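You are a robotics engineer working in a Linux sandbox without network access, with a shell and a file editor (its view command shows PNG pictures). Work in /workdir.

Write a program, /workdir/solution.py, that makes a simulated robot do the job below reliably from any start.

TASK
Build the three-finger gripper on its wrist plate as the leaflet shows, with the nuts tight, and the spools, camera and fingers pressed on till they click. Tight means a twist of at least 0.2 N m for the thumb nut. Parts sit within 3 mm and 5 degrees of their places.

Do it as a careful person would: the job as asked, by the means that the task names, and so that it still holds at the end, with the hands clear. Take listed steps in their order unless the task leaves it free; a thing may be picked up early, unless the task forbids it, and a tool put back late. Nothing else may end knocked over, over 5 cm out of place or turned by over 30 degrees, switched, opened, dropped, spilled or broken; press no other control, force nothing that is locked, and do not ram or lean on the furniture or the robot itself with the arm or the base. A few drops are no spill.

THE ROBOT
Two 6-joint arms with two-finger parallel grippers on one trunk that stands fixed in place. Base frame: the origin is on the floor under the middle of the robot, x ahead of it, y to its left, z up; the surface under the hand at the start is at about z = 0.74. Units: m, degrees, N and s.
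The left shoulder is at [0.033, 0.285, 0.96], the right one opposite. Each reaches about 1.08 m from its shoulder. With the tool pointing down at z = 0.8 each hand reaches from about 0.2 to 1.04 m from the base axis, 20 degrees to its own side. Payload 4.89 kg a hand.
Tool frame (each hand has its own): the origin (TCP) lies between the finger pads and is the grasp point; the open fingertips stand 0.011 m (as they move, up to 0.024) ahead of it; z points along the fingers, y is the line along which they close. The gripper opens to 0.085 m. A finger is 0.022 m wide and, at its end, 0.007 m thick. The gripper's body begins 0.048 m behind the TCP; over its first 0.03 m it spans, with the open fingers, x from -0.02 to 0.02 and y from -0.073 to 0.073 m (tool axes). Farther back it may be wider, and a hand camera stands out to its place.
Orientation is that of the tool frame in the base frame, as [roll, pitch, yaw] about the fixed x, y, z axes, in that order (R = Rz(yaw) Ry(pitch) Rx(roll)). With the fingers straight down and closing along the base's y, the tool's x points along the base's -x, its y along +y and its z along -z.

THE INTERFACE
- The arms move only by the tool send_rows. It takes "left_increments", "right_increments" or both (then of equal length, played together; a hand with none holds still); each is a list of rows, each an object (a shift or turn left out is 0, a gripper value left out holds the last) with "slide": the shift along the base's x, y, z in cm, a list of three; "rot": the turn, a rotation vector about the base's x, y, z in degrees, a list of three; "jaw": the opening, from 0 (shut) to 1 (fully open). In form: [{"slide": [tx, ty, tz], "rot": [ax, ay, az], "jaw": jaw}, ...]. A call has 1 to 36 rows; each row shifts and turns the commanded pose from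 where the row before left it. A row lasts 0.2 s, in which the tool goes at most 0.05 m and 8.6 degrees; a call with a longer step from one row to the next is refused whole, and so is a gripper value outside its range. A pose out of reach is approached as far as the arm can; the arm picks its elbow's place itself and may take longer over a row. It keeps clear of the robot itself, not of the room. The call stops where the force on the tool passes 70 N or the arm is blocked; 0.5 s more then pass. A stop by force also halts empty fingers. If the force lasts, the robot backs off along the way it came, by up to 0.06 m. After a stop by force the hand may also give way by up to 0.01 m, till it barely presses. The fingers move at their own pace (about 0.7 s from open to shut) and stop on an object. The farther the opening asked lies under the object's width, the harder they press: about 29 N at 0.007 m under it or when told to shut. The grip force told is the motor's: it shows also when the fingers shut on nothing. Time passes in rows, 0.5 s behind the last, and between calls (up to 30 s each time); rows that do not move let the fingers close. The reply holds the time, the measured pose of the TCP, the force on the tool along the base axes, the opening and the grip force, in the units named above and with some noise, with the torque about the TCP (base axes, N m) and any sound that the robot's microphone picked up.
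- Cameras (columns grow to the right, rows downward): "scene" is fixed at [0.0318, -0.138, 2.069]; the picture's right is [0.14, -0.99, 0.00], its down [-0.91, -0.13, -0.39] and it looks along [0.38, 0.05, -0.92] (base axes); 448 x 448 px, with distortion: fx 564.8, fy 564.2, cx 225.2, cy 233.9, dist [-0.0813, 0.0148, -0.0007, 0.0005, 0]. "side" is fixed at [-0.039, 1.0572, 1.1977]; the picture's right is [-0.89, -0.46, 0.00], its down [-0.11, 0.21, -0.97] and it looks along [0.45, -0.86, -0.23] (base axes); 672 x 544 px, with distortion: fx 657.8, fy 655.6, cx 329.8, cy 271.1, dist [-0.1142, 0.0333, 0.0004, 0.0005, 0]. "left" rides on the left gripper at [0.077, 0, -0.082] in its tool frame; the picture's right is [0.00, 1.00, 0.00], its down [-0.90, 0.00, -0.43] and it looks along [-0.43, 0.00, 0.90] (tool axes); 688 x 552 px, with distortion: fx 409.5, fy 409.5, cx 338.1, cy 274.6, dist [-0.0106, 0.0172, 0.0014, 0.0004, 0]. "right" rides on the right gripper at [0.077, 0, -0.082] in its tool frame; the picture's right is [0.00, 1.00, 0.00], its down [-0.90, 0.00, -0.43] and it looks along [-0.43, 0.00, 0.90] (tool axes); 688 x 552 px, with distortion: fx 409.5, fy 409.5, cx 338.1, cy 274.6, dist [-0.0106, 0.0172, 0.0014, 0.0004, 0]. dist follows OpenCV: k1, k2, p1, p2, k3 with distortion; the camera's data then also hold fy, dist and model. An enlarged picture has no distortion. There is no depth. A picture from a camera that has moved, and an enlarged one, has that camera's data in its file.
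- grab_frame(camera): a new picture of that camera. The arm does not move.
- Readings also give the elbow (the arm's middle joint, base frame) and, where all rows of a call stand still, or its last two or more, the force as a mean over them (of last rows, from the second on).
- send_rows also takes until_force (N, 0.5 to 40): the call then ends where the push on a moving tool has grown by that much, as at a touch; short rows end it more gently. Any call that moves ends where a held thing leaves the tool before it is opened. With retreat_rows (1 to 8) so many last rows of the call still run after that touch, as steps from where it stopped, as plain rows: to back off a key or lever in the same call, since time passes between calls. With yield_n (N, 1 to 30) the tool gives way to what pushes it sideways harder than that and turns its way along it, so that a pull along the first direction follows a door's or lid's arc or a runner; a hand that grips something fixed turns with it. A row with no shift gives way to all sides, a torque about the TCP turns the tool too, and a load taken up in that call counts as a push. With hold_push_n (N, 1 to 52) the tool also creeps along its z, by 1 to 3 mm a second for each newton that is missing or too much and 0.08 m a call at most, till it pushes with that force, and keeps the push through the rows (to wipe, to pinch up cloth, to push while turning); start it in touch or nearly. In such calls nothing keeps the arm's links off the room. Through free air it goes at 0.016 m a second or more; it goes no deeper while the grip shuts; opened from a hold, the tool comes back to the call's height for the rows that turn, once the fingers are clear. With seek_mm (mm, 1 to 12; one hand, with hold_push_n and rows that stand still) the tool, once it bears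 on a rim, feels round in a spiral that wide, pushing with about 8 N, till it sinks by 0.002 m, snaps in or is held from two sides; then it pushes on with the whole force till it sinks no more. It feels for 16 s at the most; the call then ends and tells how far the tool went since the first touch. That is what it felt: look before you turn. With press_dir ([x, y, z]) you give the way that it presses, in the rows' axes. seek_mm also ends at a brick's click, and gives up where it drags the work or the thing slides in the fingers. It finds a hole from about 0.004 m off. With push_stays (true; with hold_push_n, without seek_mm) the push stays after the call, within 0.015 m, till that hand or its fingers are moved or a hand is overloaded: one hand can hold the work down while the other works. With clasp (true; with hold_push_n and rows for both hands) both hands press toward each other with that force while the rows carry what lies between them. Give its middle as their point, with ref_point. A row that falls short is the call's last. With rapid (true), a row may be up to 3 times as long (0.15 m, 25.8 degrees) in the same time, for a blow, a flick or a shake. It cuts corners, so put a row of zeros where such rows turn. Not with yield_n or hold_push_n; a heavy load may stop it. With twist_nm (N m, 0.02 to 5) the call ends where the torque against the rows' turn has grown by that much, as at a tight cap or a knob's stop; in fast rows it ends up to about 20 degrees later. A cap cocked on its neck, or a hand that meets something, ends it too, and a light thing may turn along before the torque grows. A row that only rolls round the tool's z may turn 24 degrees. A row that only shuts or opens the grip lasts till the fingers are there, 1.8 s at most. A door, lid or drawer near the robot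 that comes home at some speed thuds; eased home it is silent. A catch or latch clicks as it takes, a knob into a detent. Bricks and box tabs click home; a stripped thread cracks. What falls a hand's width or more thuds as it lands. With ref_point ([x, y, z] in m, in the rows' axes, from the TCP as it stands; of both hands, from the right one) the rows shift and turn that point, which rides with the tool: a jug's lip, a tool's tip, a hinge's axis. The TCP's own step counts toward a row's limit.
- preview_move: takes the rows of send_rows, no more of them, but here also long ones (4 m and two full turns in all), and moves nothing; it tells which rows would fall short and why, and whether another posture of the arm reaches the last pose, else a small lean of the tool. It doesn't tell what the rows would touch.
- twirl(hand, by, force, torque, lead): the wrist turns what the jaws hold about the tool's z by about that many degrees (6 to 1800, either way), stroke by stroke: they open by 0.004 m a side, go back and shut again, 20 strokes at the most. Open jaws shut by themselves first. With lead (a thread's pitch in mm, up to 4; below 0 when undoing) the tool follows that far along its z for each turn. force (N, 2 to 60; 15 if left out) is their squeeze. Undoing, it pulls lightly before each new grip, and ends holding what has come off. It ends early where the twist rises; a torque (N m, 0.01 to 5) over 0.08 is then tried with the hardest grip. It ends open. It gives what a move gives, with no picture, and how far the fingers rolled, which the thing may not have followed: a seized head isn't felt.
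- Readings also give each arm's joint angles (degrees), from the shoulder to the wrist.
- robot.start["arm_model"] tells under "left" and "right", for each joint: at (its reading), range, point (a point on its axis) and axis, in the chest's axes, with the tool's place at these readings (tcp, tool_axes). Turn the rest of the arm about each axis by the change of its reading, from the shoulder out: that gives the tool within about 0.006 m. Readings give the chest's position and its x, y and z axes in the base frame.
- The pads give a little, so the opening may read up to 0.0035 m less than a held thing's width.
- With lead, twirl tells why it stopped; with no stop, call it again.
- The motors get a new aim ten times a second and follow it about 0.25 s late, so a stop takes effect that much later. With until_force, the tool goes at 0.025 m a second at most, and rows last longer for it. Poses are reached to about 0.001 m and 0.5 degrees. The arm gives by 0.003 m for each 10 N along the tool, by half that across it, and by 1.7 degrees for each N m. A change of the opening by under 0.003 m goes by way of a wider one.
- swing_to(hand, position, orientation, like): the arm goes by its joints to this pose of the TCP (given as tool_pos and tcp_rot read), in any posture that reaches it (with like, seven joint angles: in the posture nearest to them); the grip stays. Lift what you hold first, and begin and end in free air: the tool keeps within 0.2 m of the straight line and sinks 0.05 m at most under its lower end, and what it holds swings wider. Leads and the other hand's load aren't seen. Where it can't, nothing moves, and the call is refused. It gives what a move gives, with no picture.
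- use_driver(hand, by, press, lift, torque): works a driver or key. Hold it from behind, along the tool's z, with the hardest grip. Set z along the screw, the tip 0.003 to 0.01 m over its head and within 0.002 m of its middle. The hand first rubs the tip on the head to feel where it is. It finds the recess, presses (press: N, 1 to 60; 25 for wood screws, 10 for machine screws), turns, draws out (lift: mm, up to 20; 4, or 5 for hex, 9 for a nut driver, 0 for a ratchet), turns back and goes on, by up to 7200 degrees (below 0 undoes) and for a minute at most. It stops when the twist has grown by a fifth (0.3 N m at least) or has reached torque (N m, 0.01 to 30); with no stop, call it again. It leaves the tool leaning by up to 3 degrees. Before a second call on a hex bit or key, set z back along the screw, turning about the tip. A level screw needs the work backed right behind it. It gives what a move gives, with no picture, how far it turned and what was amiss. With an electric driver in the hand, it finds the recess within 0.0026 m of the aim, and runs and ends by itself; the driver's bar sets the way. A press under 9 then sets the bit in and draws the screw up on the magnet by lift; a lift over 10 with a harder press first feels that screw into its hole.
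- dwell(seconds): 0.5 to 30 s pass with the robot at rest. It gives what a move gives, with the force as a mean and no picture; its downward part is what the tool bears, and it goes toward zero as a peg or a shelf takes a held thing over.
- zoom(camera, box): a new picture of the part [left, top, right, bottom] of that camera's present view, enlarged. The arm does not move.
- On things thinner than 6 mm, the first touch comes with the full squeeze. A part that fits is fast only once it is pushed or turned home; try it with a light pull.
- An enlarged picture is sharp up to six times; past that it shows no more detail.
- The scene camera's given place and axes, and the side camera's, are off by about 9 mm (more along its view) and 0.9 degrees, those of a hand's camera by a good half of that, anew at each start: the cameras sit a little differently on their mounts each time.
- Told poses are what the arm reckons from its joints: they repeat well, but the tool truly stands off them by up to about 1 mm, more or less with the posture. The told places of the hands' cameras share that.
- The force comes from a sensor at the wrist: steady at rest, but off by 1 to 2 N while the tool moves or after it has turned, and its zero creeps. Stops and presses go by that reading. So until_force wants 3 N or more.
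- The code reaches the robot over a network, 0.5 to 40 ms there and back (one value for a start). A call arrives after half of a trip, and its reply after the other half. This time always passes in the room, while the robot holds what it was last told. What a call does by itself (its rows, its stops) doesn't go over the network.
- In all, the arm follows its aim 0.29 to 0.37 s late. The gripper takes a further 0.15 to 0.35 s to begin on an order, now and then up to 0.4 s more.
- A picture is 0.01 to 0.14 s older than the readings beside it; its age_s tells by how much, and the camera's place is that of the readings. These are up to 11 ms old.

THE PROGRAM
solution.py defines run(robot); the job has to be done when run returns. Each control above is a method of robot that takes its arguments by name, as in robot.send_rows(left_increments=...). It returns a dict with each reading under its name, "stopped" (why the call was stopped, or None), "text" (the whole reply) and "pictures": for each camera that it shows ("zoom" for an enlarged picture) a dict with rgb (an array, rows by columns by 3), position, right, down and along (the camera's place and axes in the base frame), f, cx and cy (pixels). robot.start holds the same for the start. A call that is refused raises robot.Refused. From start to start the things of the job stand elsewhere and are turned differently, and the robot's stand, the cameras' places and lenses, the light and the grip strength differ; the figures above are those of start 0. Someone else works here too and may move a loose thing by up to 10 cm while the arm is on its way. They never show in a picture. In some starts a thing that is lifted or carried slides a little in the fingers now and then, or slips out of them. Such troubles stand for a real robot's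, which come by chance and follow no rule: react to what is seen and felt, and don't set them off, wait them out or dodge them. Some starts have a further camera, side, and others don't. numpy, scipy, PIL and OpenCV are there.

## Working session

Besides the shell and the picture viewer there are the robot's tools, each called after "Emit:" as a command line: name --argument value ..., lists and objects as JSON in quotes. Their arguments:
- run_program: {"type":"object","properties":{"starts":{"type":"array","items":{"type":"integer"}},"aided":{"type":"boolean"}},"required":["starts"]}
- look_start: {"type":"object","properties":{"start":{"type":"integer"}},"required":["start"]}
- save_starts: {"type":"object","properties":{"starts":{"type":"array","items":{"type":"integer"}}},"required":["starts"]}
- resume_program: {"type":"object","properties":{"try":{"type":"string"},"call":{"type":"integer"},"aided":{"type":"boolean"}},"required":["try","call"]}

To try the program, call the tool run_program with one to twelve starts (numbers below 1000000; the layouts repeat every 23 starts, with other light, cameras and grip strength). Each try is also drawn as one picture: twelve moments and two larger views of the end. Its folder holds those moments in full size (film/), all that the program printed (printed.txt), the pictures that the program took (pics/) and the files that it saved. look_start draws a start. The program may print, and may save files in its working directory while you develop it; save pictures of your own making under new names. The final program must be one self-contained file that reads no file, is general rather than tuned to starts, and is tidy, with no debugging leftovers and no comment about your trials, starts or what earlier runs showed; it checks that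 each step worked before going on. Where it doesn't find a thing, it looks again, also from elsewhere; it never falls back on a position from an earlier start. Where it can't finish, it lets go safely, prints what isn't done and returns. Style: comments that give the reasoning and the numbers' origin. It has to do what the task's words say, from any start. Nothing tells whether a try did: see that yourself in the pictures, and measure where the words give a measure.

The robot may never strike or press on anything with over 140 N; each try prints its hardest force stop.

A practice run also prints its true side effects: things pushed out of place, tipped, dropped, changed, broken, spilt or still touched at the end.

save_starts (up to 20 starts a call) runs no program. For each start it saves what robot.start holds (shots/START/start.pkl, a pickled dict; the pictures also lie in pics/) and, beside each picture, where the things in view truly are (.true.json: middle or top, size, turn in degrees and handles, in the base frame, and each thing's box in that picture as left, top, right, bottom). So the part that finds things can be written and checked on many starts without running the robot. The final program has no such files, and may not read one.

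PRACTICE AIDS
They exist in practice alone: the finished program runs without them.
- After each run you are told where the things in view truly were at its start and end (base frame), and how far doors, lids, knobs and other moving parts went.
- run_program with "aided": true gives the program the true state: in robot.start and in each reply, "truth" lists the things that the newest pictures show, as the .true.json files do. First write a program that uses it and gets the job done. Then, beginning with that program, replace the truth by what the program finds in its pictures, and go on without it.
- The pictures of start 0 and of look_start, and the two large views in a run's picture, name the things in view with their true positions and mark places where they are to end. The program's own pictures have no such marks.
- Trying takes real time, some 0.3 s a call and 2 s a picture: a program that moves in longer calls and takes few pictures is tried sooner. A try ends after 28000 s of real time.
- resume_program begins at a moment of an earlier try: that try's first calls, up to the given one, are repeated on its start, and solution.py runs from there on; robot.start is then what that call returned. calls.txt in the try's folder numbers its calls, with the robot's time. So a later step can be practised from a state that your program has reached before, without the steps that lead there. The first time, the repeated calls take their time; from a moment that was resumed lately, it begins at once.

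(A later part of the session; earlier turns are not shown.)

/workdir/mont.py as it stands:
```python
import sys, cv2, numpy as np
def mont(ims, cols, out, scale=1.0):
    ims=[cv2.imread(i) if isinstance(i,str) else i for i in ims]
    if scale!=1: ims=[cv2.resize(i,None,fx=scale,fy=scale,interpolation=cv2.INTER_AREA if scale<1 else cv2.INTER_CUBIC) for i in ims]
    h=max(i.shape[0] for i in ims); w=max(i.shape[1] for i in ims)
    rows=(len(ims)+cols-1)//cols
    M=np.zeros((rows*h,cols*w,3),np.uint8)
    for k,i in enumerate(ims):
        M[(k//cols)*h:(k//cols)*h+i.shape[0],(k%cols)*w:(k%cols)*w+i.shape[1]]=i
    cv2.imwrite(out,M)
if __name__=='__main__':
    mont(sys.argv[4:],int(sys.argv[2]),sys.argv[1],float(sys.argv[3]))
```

View /workdir/tmp/a.png

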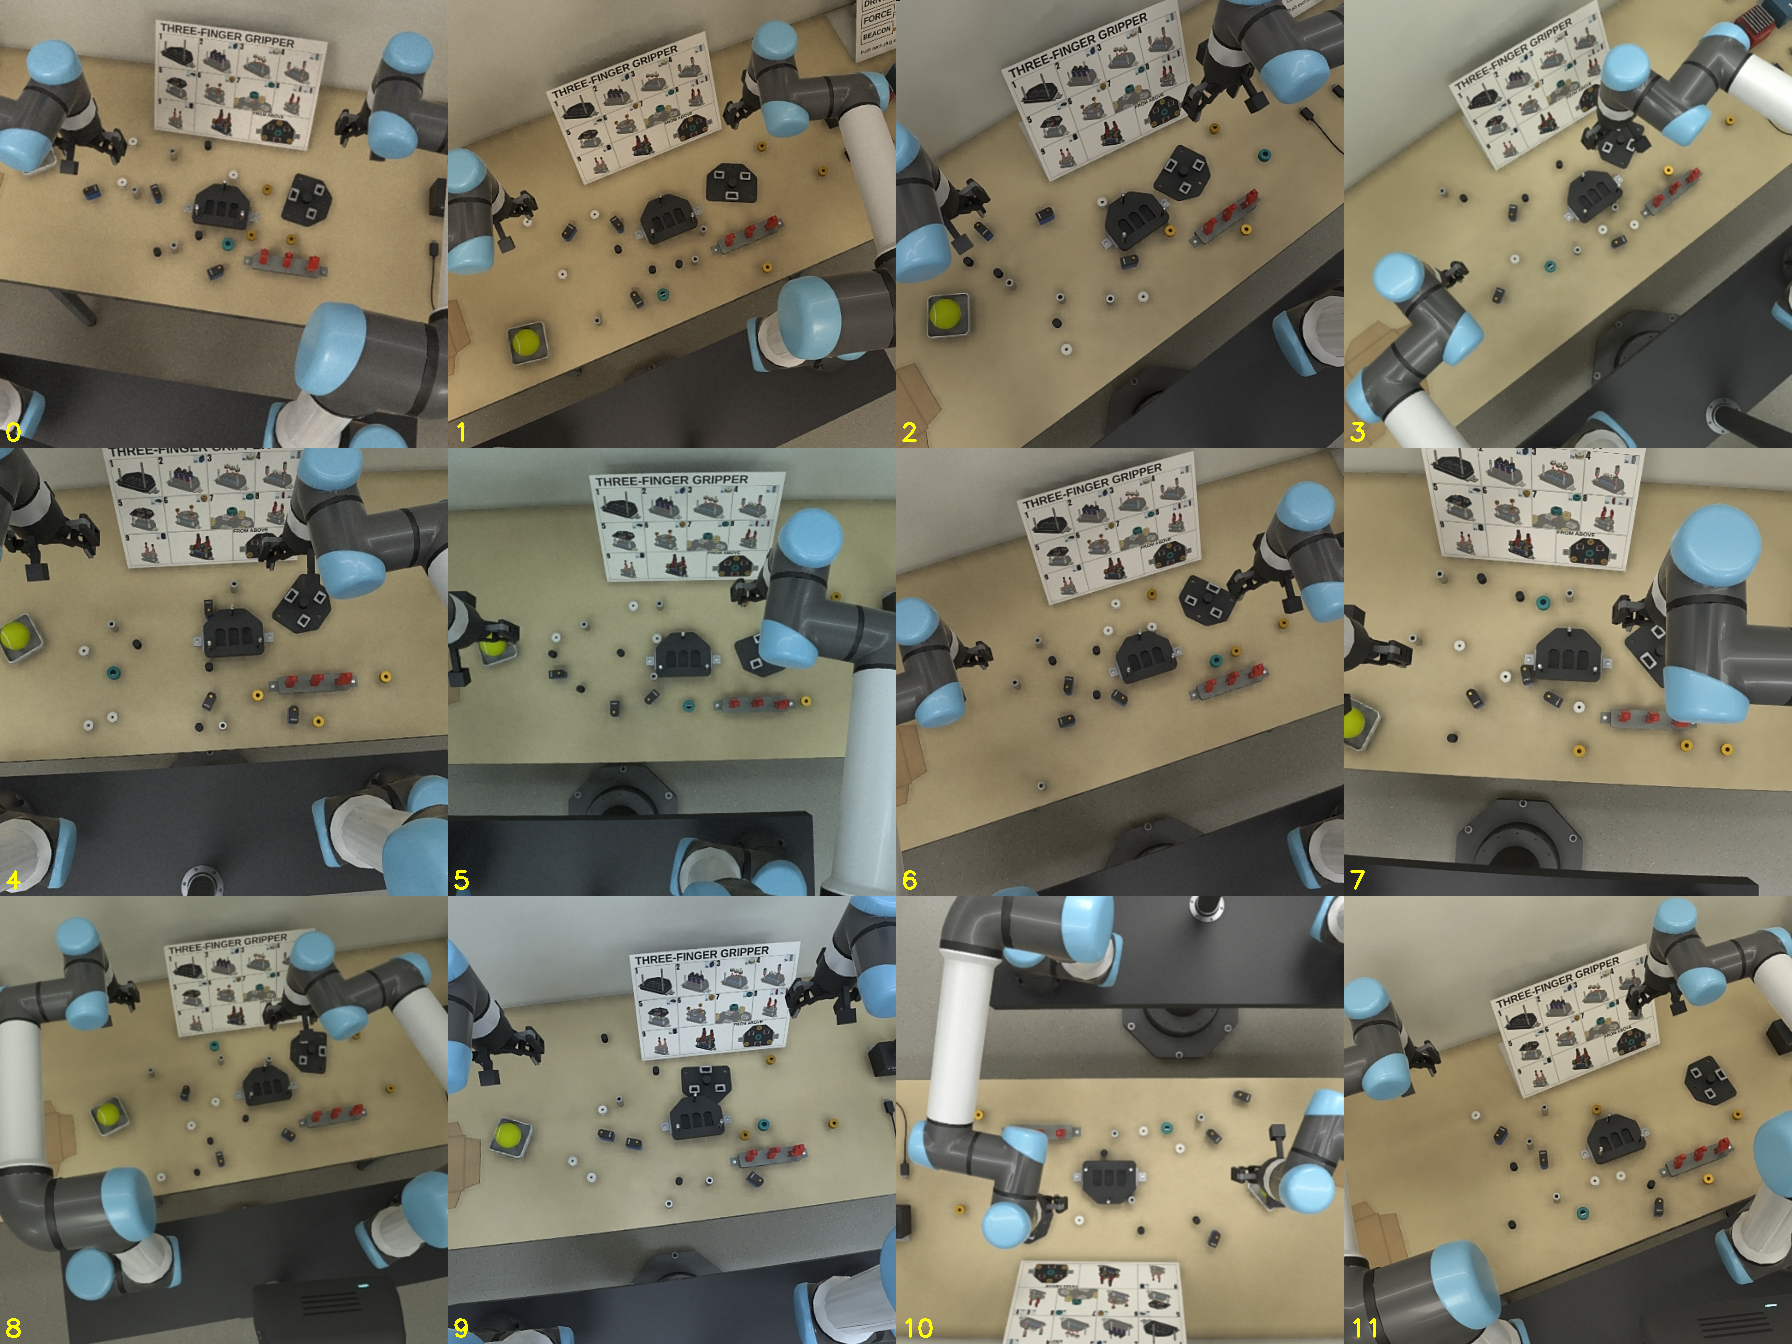

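View /workdir/tmp/b.png

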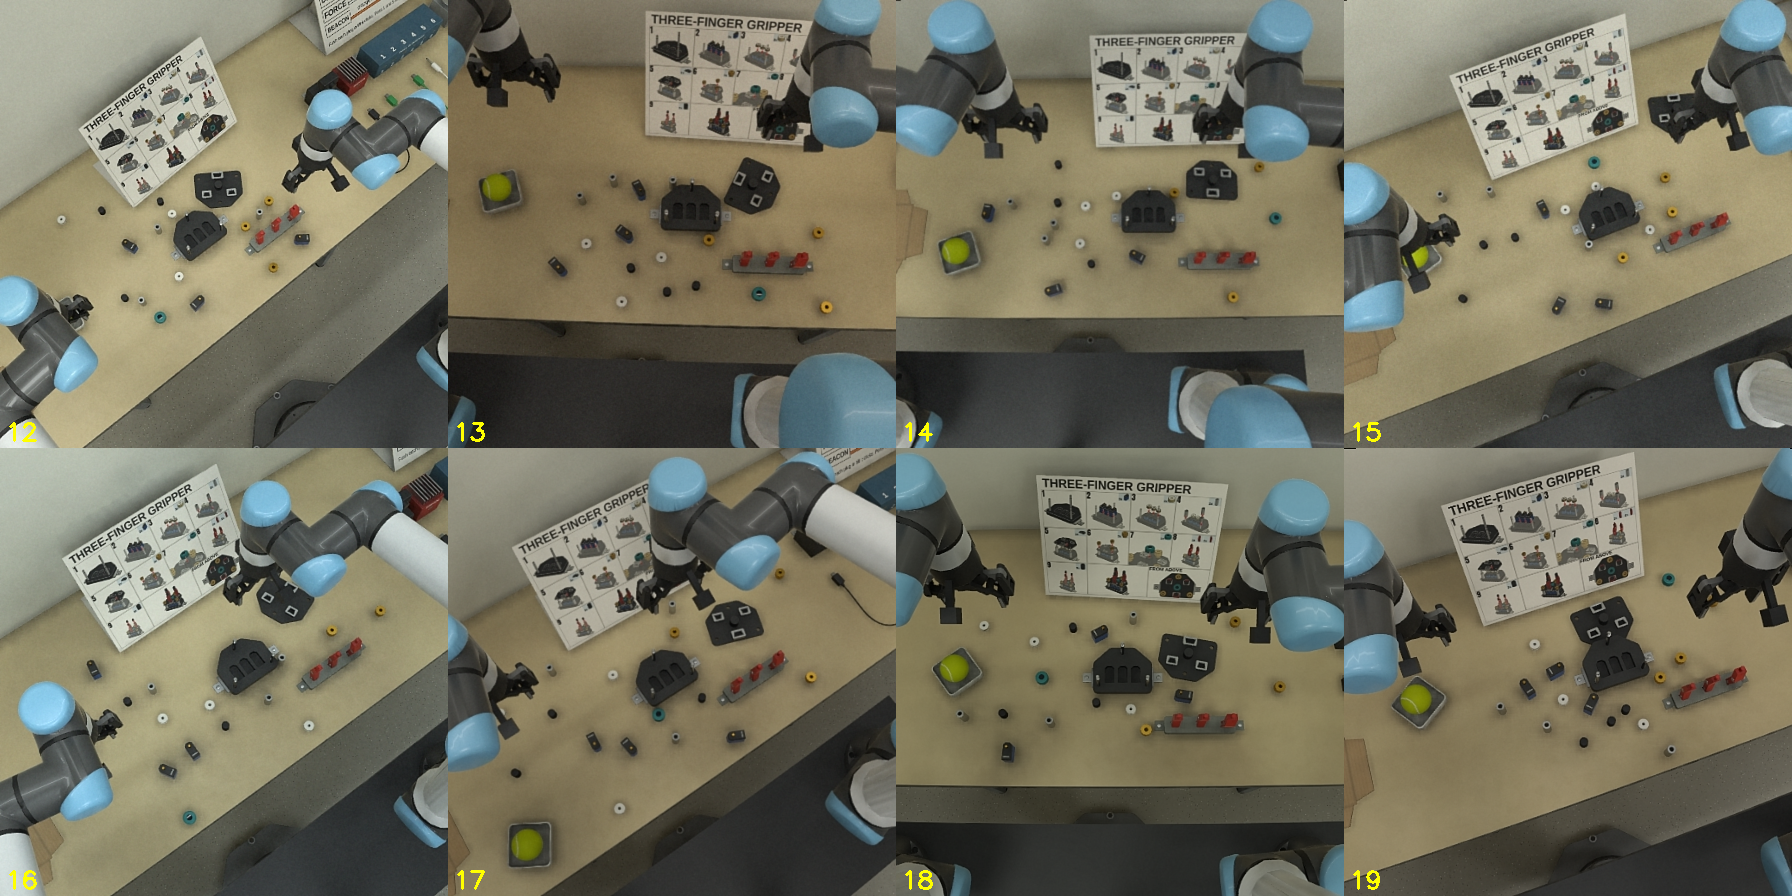

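```bash
cd /workdir; python3 - <<'E'
import cv2,pickle,json,glob,collections,numpy as np
allp=collections.defaultdict(list)
for i in range(20):
    th={}
    for f in glob.glob(f'shots/{i}/pics/*.true.json'):
        for t in json.load(open(f))['things']:
            th[(t['name'],tuple(t.get('centre',t.get('top',[0]))))]=t
    c=collections.Counter(k[0] for k in th)
    print(i,dict(c), set(t['foot_top_z'][0] for t in th.values() if 'foot_top_z' in t))
    for t in th.values(): allp[t['name']].append(t)
    P=np.array([k[1] for k in th]); D=np.linalg.norm(P[:,None,:2]-P[None,:,:2],axis=2)+np.eye(len(P))
    print('   mind',D.min().round(3),[ (t['centre'],t['yaw']) for t in th.values() if t['name']=='palm plate'])
for n,l in allp.items():
    P=np.array([t['centre'] for t in l]); print(n,P.min(0),P.max(0),set(tuple(t['size']) for t in l),set(k for t in l for k in t))
E
which gcc g++; pip list 2>/dev/null
```

```text
0 {'servo motor': 3, 'spacer pillar': 3, 'palm plate': 1, 'finger tip': 3, 'tendon spool': 3, 'thumb nut': 3} {0.74}
   mind 0.044 [([0.672, -0.27, 0.753], 168.0)]
1 {'servo motor': 3, 'spacer pillar': 3, 'palm plate': 1, 'finger tip': 3, 'tendon spool': 3, 'thumb nut': 3} {0.74}
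   mind 0.042 [([0.544, -0.406, 0.753], -116.0)]
2 {'servo motor': 3, 'spacer pillar': 3, 'palm plate': 1, 'finger tip': 3, 'tendon spool': 3, 'thumb nut': 3} {0.74}
   mind 0.045 [([0.536, -0.375, 0.753], 114.0)]
3 {'servo motor': 3, 'spacer pillar': 3, 'palm plate': 1, 'finger tip': 3, 'tendon spool': 3, 'thumb nut': 3} {0.74}
   mind 0.055 [([0.648, -0.257, 0.753], -63.0)]
4 {'servo motor': 3, 'spacer pillar': 3, 'palm plate': 1, 'finger tip': 3, 'tendon spool': 3, 'thumb nut': 3} {0.74}
   mind 0.054 [([0.528, -0.28, 0.753], 141.0)]
5 {'servo motor': 3, 'spacer pillar': 3, 'palm plate': 1, 'finger tip': 3, 'tendon spool': 3, 'thumb nut': 3} {0.74}
   mind 0.045 [([0.57, -0.465, 0.753], 110.0)]
6 {'servo motor': 3, 'spacer pillar': 3, 'palm plate': 1, 'finger tip': 3, 'tendon spool': 3, 'thumb nut': 3} {0.74}
   mind 0.057 [([0.708, -0.299, 0.753], 44.0)]
7 {'servo motor': 3, 'spacer pillar': 3, 'palm plate': 1, 'finger tip': 3, 'tendon spool': 3, 'thumb nut': 3} {0.74}
   mind 0.046 [([0.643, -0.355, 0.753], -138.0)]
8 {'servo motor': 3, 'spacer pillar': 3, 'palm plate': 1, 'finger tip': 3, 'tendon spool': 3, 'thumb nut': 3} {0.74}
   mind 0.065 [([0.609, -0.253, 0.753], -15.0)]
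9 {'servo motor': 3, 'spacer pillar': 3, 'palm plate': 1, 'finger tip': 3, 'tendon spool': 3, 'thumb nut': 3} {0.74}
   mind 0.051 [([0.665, -0.144, 0.753], 85.0)]
10 {'servo motor': 3, 'spacer pillar': 3, 'palm plate': 1, 'finger tip': 3, 'tendon spool': 3, 'thumb nut': 3} {0.74}
   mind 0.059 [([0.716, -0.462, 0.753], -19.0)]
11 {'servo motor': 3, 'spacer pillar': 3, 'palm plate': 1, 'finger tip': 3, 'tendon spool': 3, 'thumb nut': 3} {0.74}
   mind 0.057 [([0.53, -0.455, 0.753], 6.0)]
12 {'servo motor': 3, 'spacer pillar': 3, 'palm plate': 1, 'finger tip': 3, 'tendon spool': 3, 'thumb nut': 3} {0.74}
   mind 0.051 [([0.789, -0.184, 0.753], 57.0)]
13 {'servo motor': 3, 'spacer pillar': 3, 'palm plate': 1, 'finger tip': 3, 'tendon spool': 3, 'thumb nut': 3} {0.74}
   mind 0.067 [([0.584, -0.306, 0.753], 156.0)]
14 {'servo motor': 3, 'spacer pillar': 3, 'palm plate': 1, 'finger tip': 3, 'tendon spool': 3, 'thumb nut': 3} {0.74}
   mind 0.046 [([0.616, -0.376, 0.753], -93.0)]
15 {'servo motor': 3, 'spacer pillar': 3, 'palm plate': 1, 'finger tip': 3, 'tendon spool': 3, 'thumb nut': 3} {0.74}
   mind 0.055 [([0.762, -0.486, 0.753], 75.0)]
16 {'servo motor': 3, 'spacer pillar': 3, 'palm plate': 1, 'finger tip': 3, 'tendon spool': 3, 'thumb nut': 3} {0.74}
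   mind 0.066 [([0.653, -0.388, 0.753], 22.0)]
17 {'servo motor': 3, 'spacer pillar': 3, 'palm plate': 1, 'finger tip': 3, 'tendon spool': 3, 'thumb nut': 3} {0.74}
   mind 0.07 [([0.546, -0.385, 0.753], -109.0)]
18 {'servo motor': 3, 'spacer pillar': 3, 'palm plate': 1, 'finger tip': 3, 'tendon spool': 3, 'thumb nut': 3} {0.74}
   mind 0.064 [([0.557, -0.209, 0.753], 79.0)]
19 {'servo motor': 3, 'spacer pillar': 3, 'palm plate': 1, 'finger tip': 3, 'tendon spool': 3, 'thumb nut': 3} {0.74}
   mind 0.044 [([0.672, -0.168, 0.753], 94.0)]
servo motor [ 0.255 -0.267  0.762] [0.804 0.289 0.762] {(0.02, 0.04, 0.045)} {'size', 'tilt', 'yaw', 'foot_top_z', 'name', 'box', 'centre'}
spacer pillar [ 0.249 -0.28   0.761] [0.814 0.324 0.761] {(0.018, 0.018, 0.042)} {'size', 'tilt', 'yaw', 'foot_top_z', 'name', 'box', 'centre'}
palm plate [ 0.528 -0.486  0.753] [ 0.789 -0.144  0.753] {(0.14, 0.113, 0.026)} {'size', 'tilt', 'yaw', 'foot_top_z', 'name', 'box', 'centre'}
finger tip [ 0.251 -0.264  0.752] [0.946 0.268 0.752] {(0.019, 0.019, 0.024)} {'size', 'tilt', 'yaw', 'foot_top_z', 'name', 'box', 'centre'}
tendon spool [ 0.27  -0.33   0.746] [0.998 0.3   0.746] {(0.024, 0.024, 0.012)} {'size', 'tilt', 'yaw', 'foot_top_z', 'name', 'box', 'centre'}
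thumb nut [ 0.246 -0.654  0.751] [ 0.769 -0.104  0.751] {(0.026, 0.026, 0.022)} {'size', 'tilt', 'yaw', 'foot_top_z', 'name', 'box', 'centre'}which: no gcc in (/usr/local/sbin:/usr/local/bin:/usr/sbin:/usr/bin:/sbin:/bin)
which: no g++ in (/usr/local/sbin:/usr/local/bin:/usr/sbin:/usr/bin:/sbin:/bin)
```

```bash
cd /workdir; cat > solution.py <<'E'
import numpy as np, os, time, pickle
from scipy.spatial.transform import Rotation as Rot
def Rdown(yaw,tilt=0):
    return (Rot.from_euler('z',yaw,degrees=True)*Rot.from_euler('y',-tilt,degrees=True)).as_matrix()@np.diag([-1.,1,-1])
class A:
    def __init__(s,robot,h): s.r=robot; s.h=h; s.last=robot.start
    def pose(s): return np.array(s.last[s.h+'_tool_pos']),Rot.from_euler('xyz',s.last[s.h+'_tcp_rot'],degrees=True).as_matrix()
    def move(s,p,R,jaw=None,**k):
        p0,R0=s.pose(); d=np.array(p)-p0; rv=Rot.from_matrix(R@R0.T).as_rotvec(degrees=True)
        n=int(max(1,np.ceil(np.linalg.norm(d)/0.045),np.ceil(np.linalg.norm(rv)/8)))
        rows=[dict(slide=list(d/n*100),rot=list(rv/n)) for _ in range(n)]
        if jaw is not None: rows[0]['jaw']=jaw
        t=time.time()
        s.last=s.r.send_rows(**{s.h+'_increments':rows},**k)
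        print('move',p,s.last[s.h+'_tool_pos'],s.last[s.h+'_tcp_rot'],s.last['stopped'],s.last[s.h+'_joint angles'],list(s.last.get('pictures',[])),round(time.time()-t,2))
        return s.last
    def view(s,target,dist,yaw,tilt):
        R=Rdown(yaw,tilt); c=np.array(target)-R@np.array([-.43,0,.903])*dist
        s.move(c-R@np.array([.077,0,-.082]),R)
def run(robot):
    print(os.getcwd(),os.listdir('.'),os.path.exists('/workdir/mont.py'))
    L=A(robot,'left');R=A(robot,'right')
    print(L.move([0.45,0.45,1.1],Rdown(0))['text'])
    def shot(h,z=None):
        t=time.time()
        r=robot.grab_frame(camera=h) if z is None else robot.zoom(camera=h,box=[338-344/z,275-276/z,338+344/z,275+276/z])
        print('shot',list(r),r['text'][:80],round(time.time()-t,2))
    for yaw,tilt in ((0,-25),(0,0),(60,10),(-60,10),(0,30)):
        R.view([0.62,-0.06,0.77],0.28,yaw,tilt); shot('right'); shot('right',2)
    for yaw,tilt in ((0,-25),(0,10),(70,10),(-70,10)):
        R.view([0.672,-0.27,0.75],0.24,yaw,tilt); shot('right'); shot('right',2)
    for yaw,tilt in ((0,-25),(0,25),(70,30),(-70,30),(-130,10)):
        R.view([0.49,-0.24,0.78],0.28,yaw,tilt); shot('right'); shot('right',2)
    R.view([0.441,-0.062,0.76],0.24,-60,0); shot('right',4)
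    for yaw,tilt in ((0,-25),(0,25),(70,30)):
        R.view([0.441,-0.062,0.76],0.24,yaw,tilt); shot('right',4)
E
```

```text
(no output)
```

Emit:
run_program --starts '[0]' --aided true

```text
start 0: the program ran to its end; ended at 49 s after 51 calls; force stops 0; side effects: none; picture: runs/003_start0/film.png
truly, at the start (base frame, m): servo motor middle [0.441, -0.062, 0.762], turned -147.0 degrees; spacer pillar middle [0.62, 0.176, 0.761], turned -129.0 degrees; servo motor middle [0.606, 0.289, 0.762], turned 31.0 degrees; spacer pillar middle [0.486, 0.049, 0.761], turned 0.0 degrees; servo motor middle [0.626, 0.123, 0.762], turned 121.0 degrees; spacer pillar middle [0.745, 0.101, 0.761], turned 113.0 degrees; palm plate middle [0.672, -0.27, 0.753], turned 168.0 degrees; finger tip middle [0.532, -0.004, 0.752], turned -115.0 degrees; finger tip middle [0.473, 0.091, 0.752], turned -160.0 degrees; finger tip middle [0.793, 0.015, 0.752], turned 161.0 degrees; tendon spool middle [0.65, 0.22, 0.746], turned 162.0 degrees; tendon spool middle [0.775, 0.218, 0.746], turned 18.0 degrees; tendon spool middle [0.716, -0.065, 0.746], turned -38.0 degrees; thumb nut middle [0.554, -0.235, 0.751], turned -89.0 degrees; thumb nut middle [0.683, -0.159, 0.751], turned 47.0 degrees; thumb nut middle [0.55, -0.135, 0.751], turned -48.0 degrees
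truly, at the end (base frame, m): servo motor middle [0.441, -0.062, 0.762], turned -147.0 degrees; spacer pillar middle [0.62, 0.176, 0.761], turned -129.0 degrees; servo motor middle [0.606, 0.289, 0.762], turned 31.0 degrees; spacer pillar middle [0.486, 0.049, 0.761], turned 0.0 degrees; servo motor middle [0.626, 0.123, 0.762], turned 121.0 degrees; spacer pillar middle [0.745, 0.101, 0.761], turned 113.0 degrees; palm plate middle [0.672, -0.27, 0.753], turned 168.0 degrees; finger tip middle [0.532, -0.004, 0.752], turned -115.0 degrees; finger tip middle [0.473, 0.091, 0.752], turned -160.0 degrees; finger tip middle [0.793, 0.015, 0.752], turned 161.0 degrees; tendon spool middle [0.65, 0.22, 0.746], turned 162.0 degrees; tendon spool middle [0.775, 0.218, 0.746], turned 18.0 degrees; tendon spool middle [0.716, -0.065, 0.746], turned -38.0 degrees; thumb nut middle [0.554, -0.235, 0.751], turned -89.0 degrees; thumb nut middle [0.683, -0.159, 0.751], turned 47.0 degrees; thumb nut middle [0.55, -0.135, 0.751], turned -48.0 degrees
.0, 151.0, 158.3, 95.1, 10.6] [] 2.08
shot ['stopped', 'text', 'taken', 'truth', 'pictures'] taken 1.15
shot ['stopped', 'text', '1.98 times; it has an f, cx and cy of its own', 'truth', 'pictures'] 1.98 times; it has an f, cx and cy of its own 0.88
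move [ 0.44792964 -0.35558736  0.90625178] [0.4479, -0.3559, 0.906] [179.8, 30.1, -110.0] None [-30.7, -10.2, 0.0, 140.2, 123.6, 60.5, -102.5] [] 2.03
shot ['stopped', 'text', 'taken', 'truth', 'pictures'] taken 1.91
shot ['stopped', 'text', '1.98 times; it has an f, cx and cy of its own', 'truth', 'pictures'] 1.98 times; it has an f, cx and cy of its own 0.97
move [ 0.44792964 -0.12441264  0.90625178] [0.4478, -0.1234, 0.906] [-179.9, 30.1, 109.9] None [35.4, 15.2, 0.0, 112.4, 118.8, 118.9, 107.8] [] 2.91
shot ['stopped', 'text', 'taken', 'truth', 'pictures'] taken 1.32
shot ['stopped', 'text', '1.98 times; it has an f, cx and cy of its own', 'truth', 'pictures'] 1.98 times; it has an f, cx and cy of its own 0.84
move [ 0.53654214 -0.18453324  0.94070823] [0.537, -0.1844, 0.9405] [-179.9, 9.8, 50.0] None [14.3, 14.5, 0.0, 102.6, 109.0, 95.6, 144.8] [] 1.59
shot ['stopped', 'text', 'taken', 'truth', 'pictures'] taken 1.74
shot ['stopped', 'text', '1.98 times; it has an f, cx and cy of its own', 'truth', 'pictures'] 1.98 times; it has an f, cx and cy of its own 0.78
move [ 0.4279     -0.03931013  0.89472   ] [0.4276, -0.0392, 0.8947] [179.8, -0.2, 120.3] None [31.3, 13.5, 0.0, 113.7, 127.4, 89.8, 91.0] [] 1.75
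shot ['stopped', 'text', '3.97 times; it has an f, cx and cy of its own', 'truth', 'pictures'] 3.97 times; it has an f, cx and cy of its own 1.03
move [ 0.47418987 -0.062       0.89317038] [0.4748, -0.061, 0.8926] [179.8, -24.9, 179.9] None [22.4, 25.2, 0.0, 94.3, 96.4, 80.5, 20.6] [] 1.95
shot ['stopped', 'text', '3.97 times; it has an f, cx and cy of its own', 'truth', 'pictures'] 3.97 times; it has an f, cx and cy of its own 1.3
move [ 0.3603196  -0.062       0.87102519] [0.3595, -0.0625, 0.8708] [-179.6, 25.2, 179.9] None [42.2, 9.3, 0.0, 135.9, 164.2, 107.0, 39.6] [] 1.59
shot ['stopped', 'text', '3.97 times; it has an f, cx and cy of its own', 'truth', 'pictures'] 3.97 times; it has an f, cx and cy of its own 1.02
move [ 0.41020113 -0.14661919  0.86357094] [0.41, -0.1456, 0.8642] [179.7, 30.0, -110.2] None [4.7, 2.6, 0.0, 145.9, 161.9, 62.9, -61.9] [] 1.71
shot ['stopped', 'text', '3.97 times; it has an f, cx and cy of its own', 'truth', 'pictures'] 3.97 times; it has an f, cx and cy of its own 0.97
```

```bash
cd /workdir; head -40 runs/003_start0/printed.txt | cut -c1-220; ls runs/003_start0/pics | tr '\n' ' '; python3 mont.py tmp/a.png 2 1 $(ls runs/003_start0/pics/*zoom.png | head -6)
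```

```text
/workdir/runs/003_start0 ['.link', 'solution.py', 'printed.txt', 'pics'] True
move [0.45, 0.45, 1.1] [0.4496, 0.4496, 1.0997] [-179.8, 0.1, -180.0] None [-24.5, -17.0, 0.0, 110.6, 93.6, 89.8, -24.6] [] 2.3
time_s: 2.1
left_tool_pos: [0.4496, 0.4496, 1.0997]
left_tcp_rot: [-179.8, 0.1, -180.0]
left_wrist_force: [-0.6, 0.2, -0.1]
left_wrist_torque: [0.0, -0.1, 0.03]
left_grip_width: 0.0853
left_grasp_force: 0.0
left_joint angles: [-24.5, -17.0, 0.0, 110.6, 93.6, 89.8, -24.6]
left_elbow: [-0.0499, 0.362, 1.366]
right_tool_pos: [0.6537, -0.3433, 1.0857]
right_tcp_rot: [-180.0, 0.1, 179.9]
right_wrist_force: [0.3, 0.0, 0.0]
right_wrist_torque: [0.0, 0.05, 0.0]
right_grip_width: 0.0853
right_grasp_force: 0.1
right_joint angles: [-5.6, 12.7, 0.0, 84.2, 97.0, 90.0, -5.5]
right_elbow: [0.1541, -0.422, 1.3748]
left joints allow a turn about the tool's z of: [150.0, -200.0]
chest position: [-0.0, 0.0001, 0.96]
chest axes: [[1.0, 0.0001, 0.0], [-0.0001, 1.0, 0.0], [0.0, 0.0, 1.0]]
move [ 0.65286635 -0.06        0.94317525] [0.6527, -0.0597, 0.9433] [180.0, -24.9, 180.0] None [17.5, 43.6, 0.0, 55.9, 75.6, 82.7, 16.0] [] 2.37
shot ['stopped', 'text', 'taken', 'truth', 'pictures'] taken 1.37
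shot ['stopped', 'text', '1.98 times; it has an f, cx and cy of its own', 'truth', 'pictures'] 1.98 times; it has an f, cx and cy of its own 1.15
move [ 0.5766  -0.06     0.94084] [0.5766, -0.0612, 0.9409] [-179.9, 0.0, 179.9] None [22.5, 22.4, 0.0, 93.3, 115.6, 90.1, 22.6] [] 1.87
shot ['stopped', 'text', 'taken', 'truth', 'pictures'] taken 1.54
shot ['stopped', 'text', '1.98 times; it has an f, cx and cy of its own', 'truth', 'pictures'] 1.98 times; it has an f, cx and cy of its own 1.04
move [ 0.58379664 -0.12270605  0.93070823] [0.5842, -0.1223, 0.9304] [180.0, 9.9, -119.9] None [13.8, 16.6, 0.0, 105.9, 129.3, 82.9, -45.9] [] 2.57
shot ['stopped', 'text', 'taken', 'truth', 'pictures'] taken 1.33
shot ['stopped', 'text', '1.98 times; it has an f, cx and cy of its own', 'truth', 'pictures'] 1.98 times; it has an f, cx and cy of its own 1.2
move [0.58379664 0.00270605 0.93070823] [0.584, 0.0026, 0.9304] [179.9, 9.9, 119.9] None [31.0, 29.5, 0.0, 84.6, 114.1, 99.9, 91.1] [] 4.07
shot ['stopped', 'text', 'taken', 'truth', 'pictures'] taken 1.7
shot ['stopped', 'text', '1.98 times; it has an f, cx and cy of its own', 'truth', 'pictures'] 1.98 times; it has an f, cx and cy of its own 0.84
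move [ 0.4969945  -0.06        0.89625178] [0.4965, -0.0595, 0.8961] [-179.8, 30.2, -179.9] None [32.7, 17.0, 0.0, 124.1, 167.1, 105.9, 29.0] [] 2.47
shot ['stopped', 'text', 'taken', 'truth', 'pictures'] taken 1.28
shot ['stopped', 'text', '1.98 times; it has an f, cx and cy of its own', 'truth', 'pictures'] 1.98 times; it has an f, cx and cy of its own 0.86
move [ 0.70518987 -0.27        0.88317038] [0.7055, -0.2708, 0.8827] [179.7, -25.1, 180.0] None [1.1, 42.9, 0.0, 66.0, 83.8, 89.3, 1.0] [] 2.47
shot ['stopped', 'text', 'taken', 'truth', 'pictures'] taken 1.24
shot ['stopped', 'text', '1.98 times; it has an f, cx and cy of its own', 'truth', 'pictures'] 1.98 times; it has an f, cx and cy of its own 0.77
000_left.json 000_left.png 000_right.json 000_right.png 000_scene.json 000_scene.png 000_side.json 000_side.png 003_right.json 003_right.png 004_zoom.json 004_zoom.png 007_right.json 007_right.png 008_zoom.json 008_zoom.png 010_right.json 010_right.png 011_zoom.json 011_zoom.png 014_right.json 014_right.png 015_zoom.json 015_zoom.png 017_right.json 017_right.png 018_zoom.json 018_zoom.png 020_right.json 020_right.png 021_zoom.json 021_zoom.png 024_right.json 024_right.png 025_zoom.json 025_zoom.png 027_right.json 027_right.png 028_zoom.json 028_zoom.png 031_right.json 031_right.png 032_zoom.json 032_zoom.png 034_right.json 034_right.png 035_zoom.json 035_zoom.png 037_right.json 037_right.png 038_zoom.json 038_zoom.png 041_right.json 041_right.png 042_zoom.json 042_zoom.png 044_right.json 044_right.png 045_zoom.json 045_zoom.png 048_right.json 048_right.png 049_zoom.json 049_zoom.png 051_zoom.json 051_zoom.png 054_zoom.json 054_zoom.png 056_zoom.json 056_zoom.png 058_zoom.json 058_zoom.png 
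```

View /workdir/tmp/a.png

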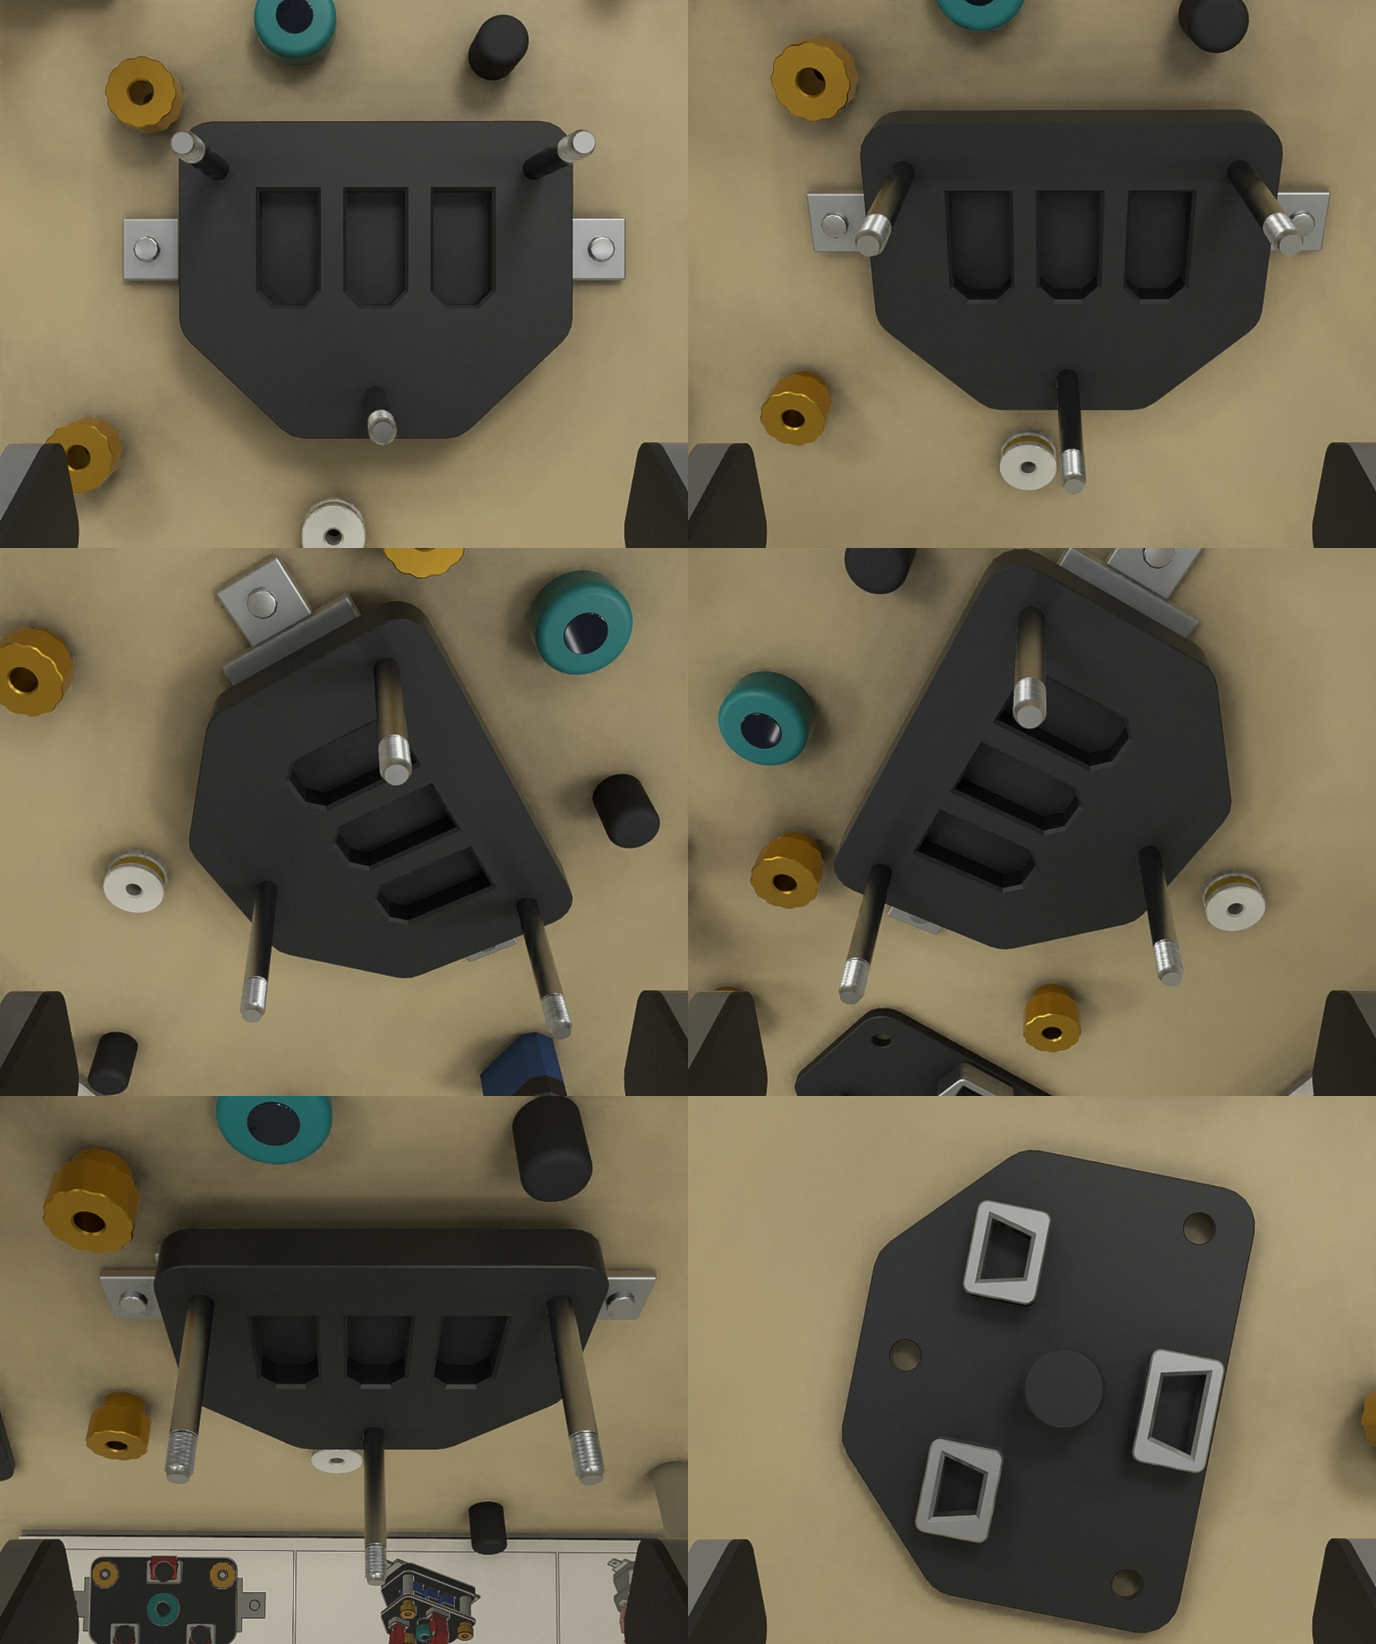

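```bash
cd /workdir; python3 mont.py tmp/a.png 3 0.85 $(ls runs/003_start0/pics/*zoom.png | tail -12)
```

```text
(no output)
```

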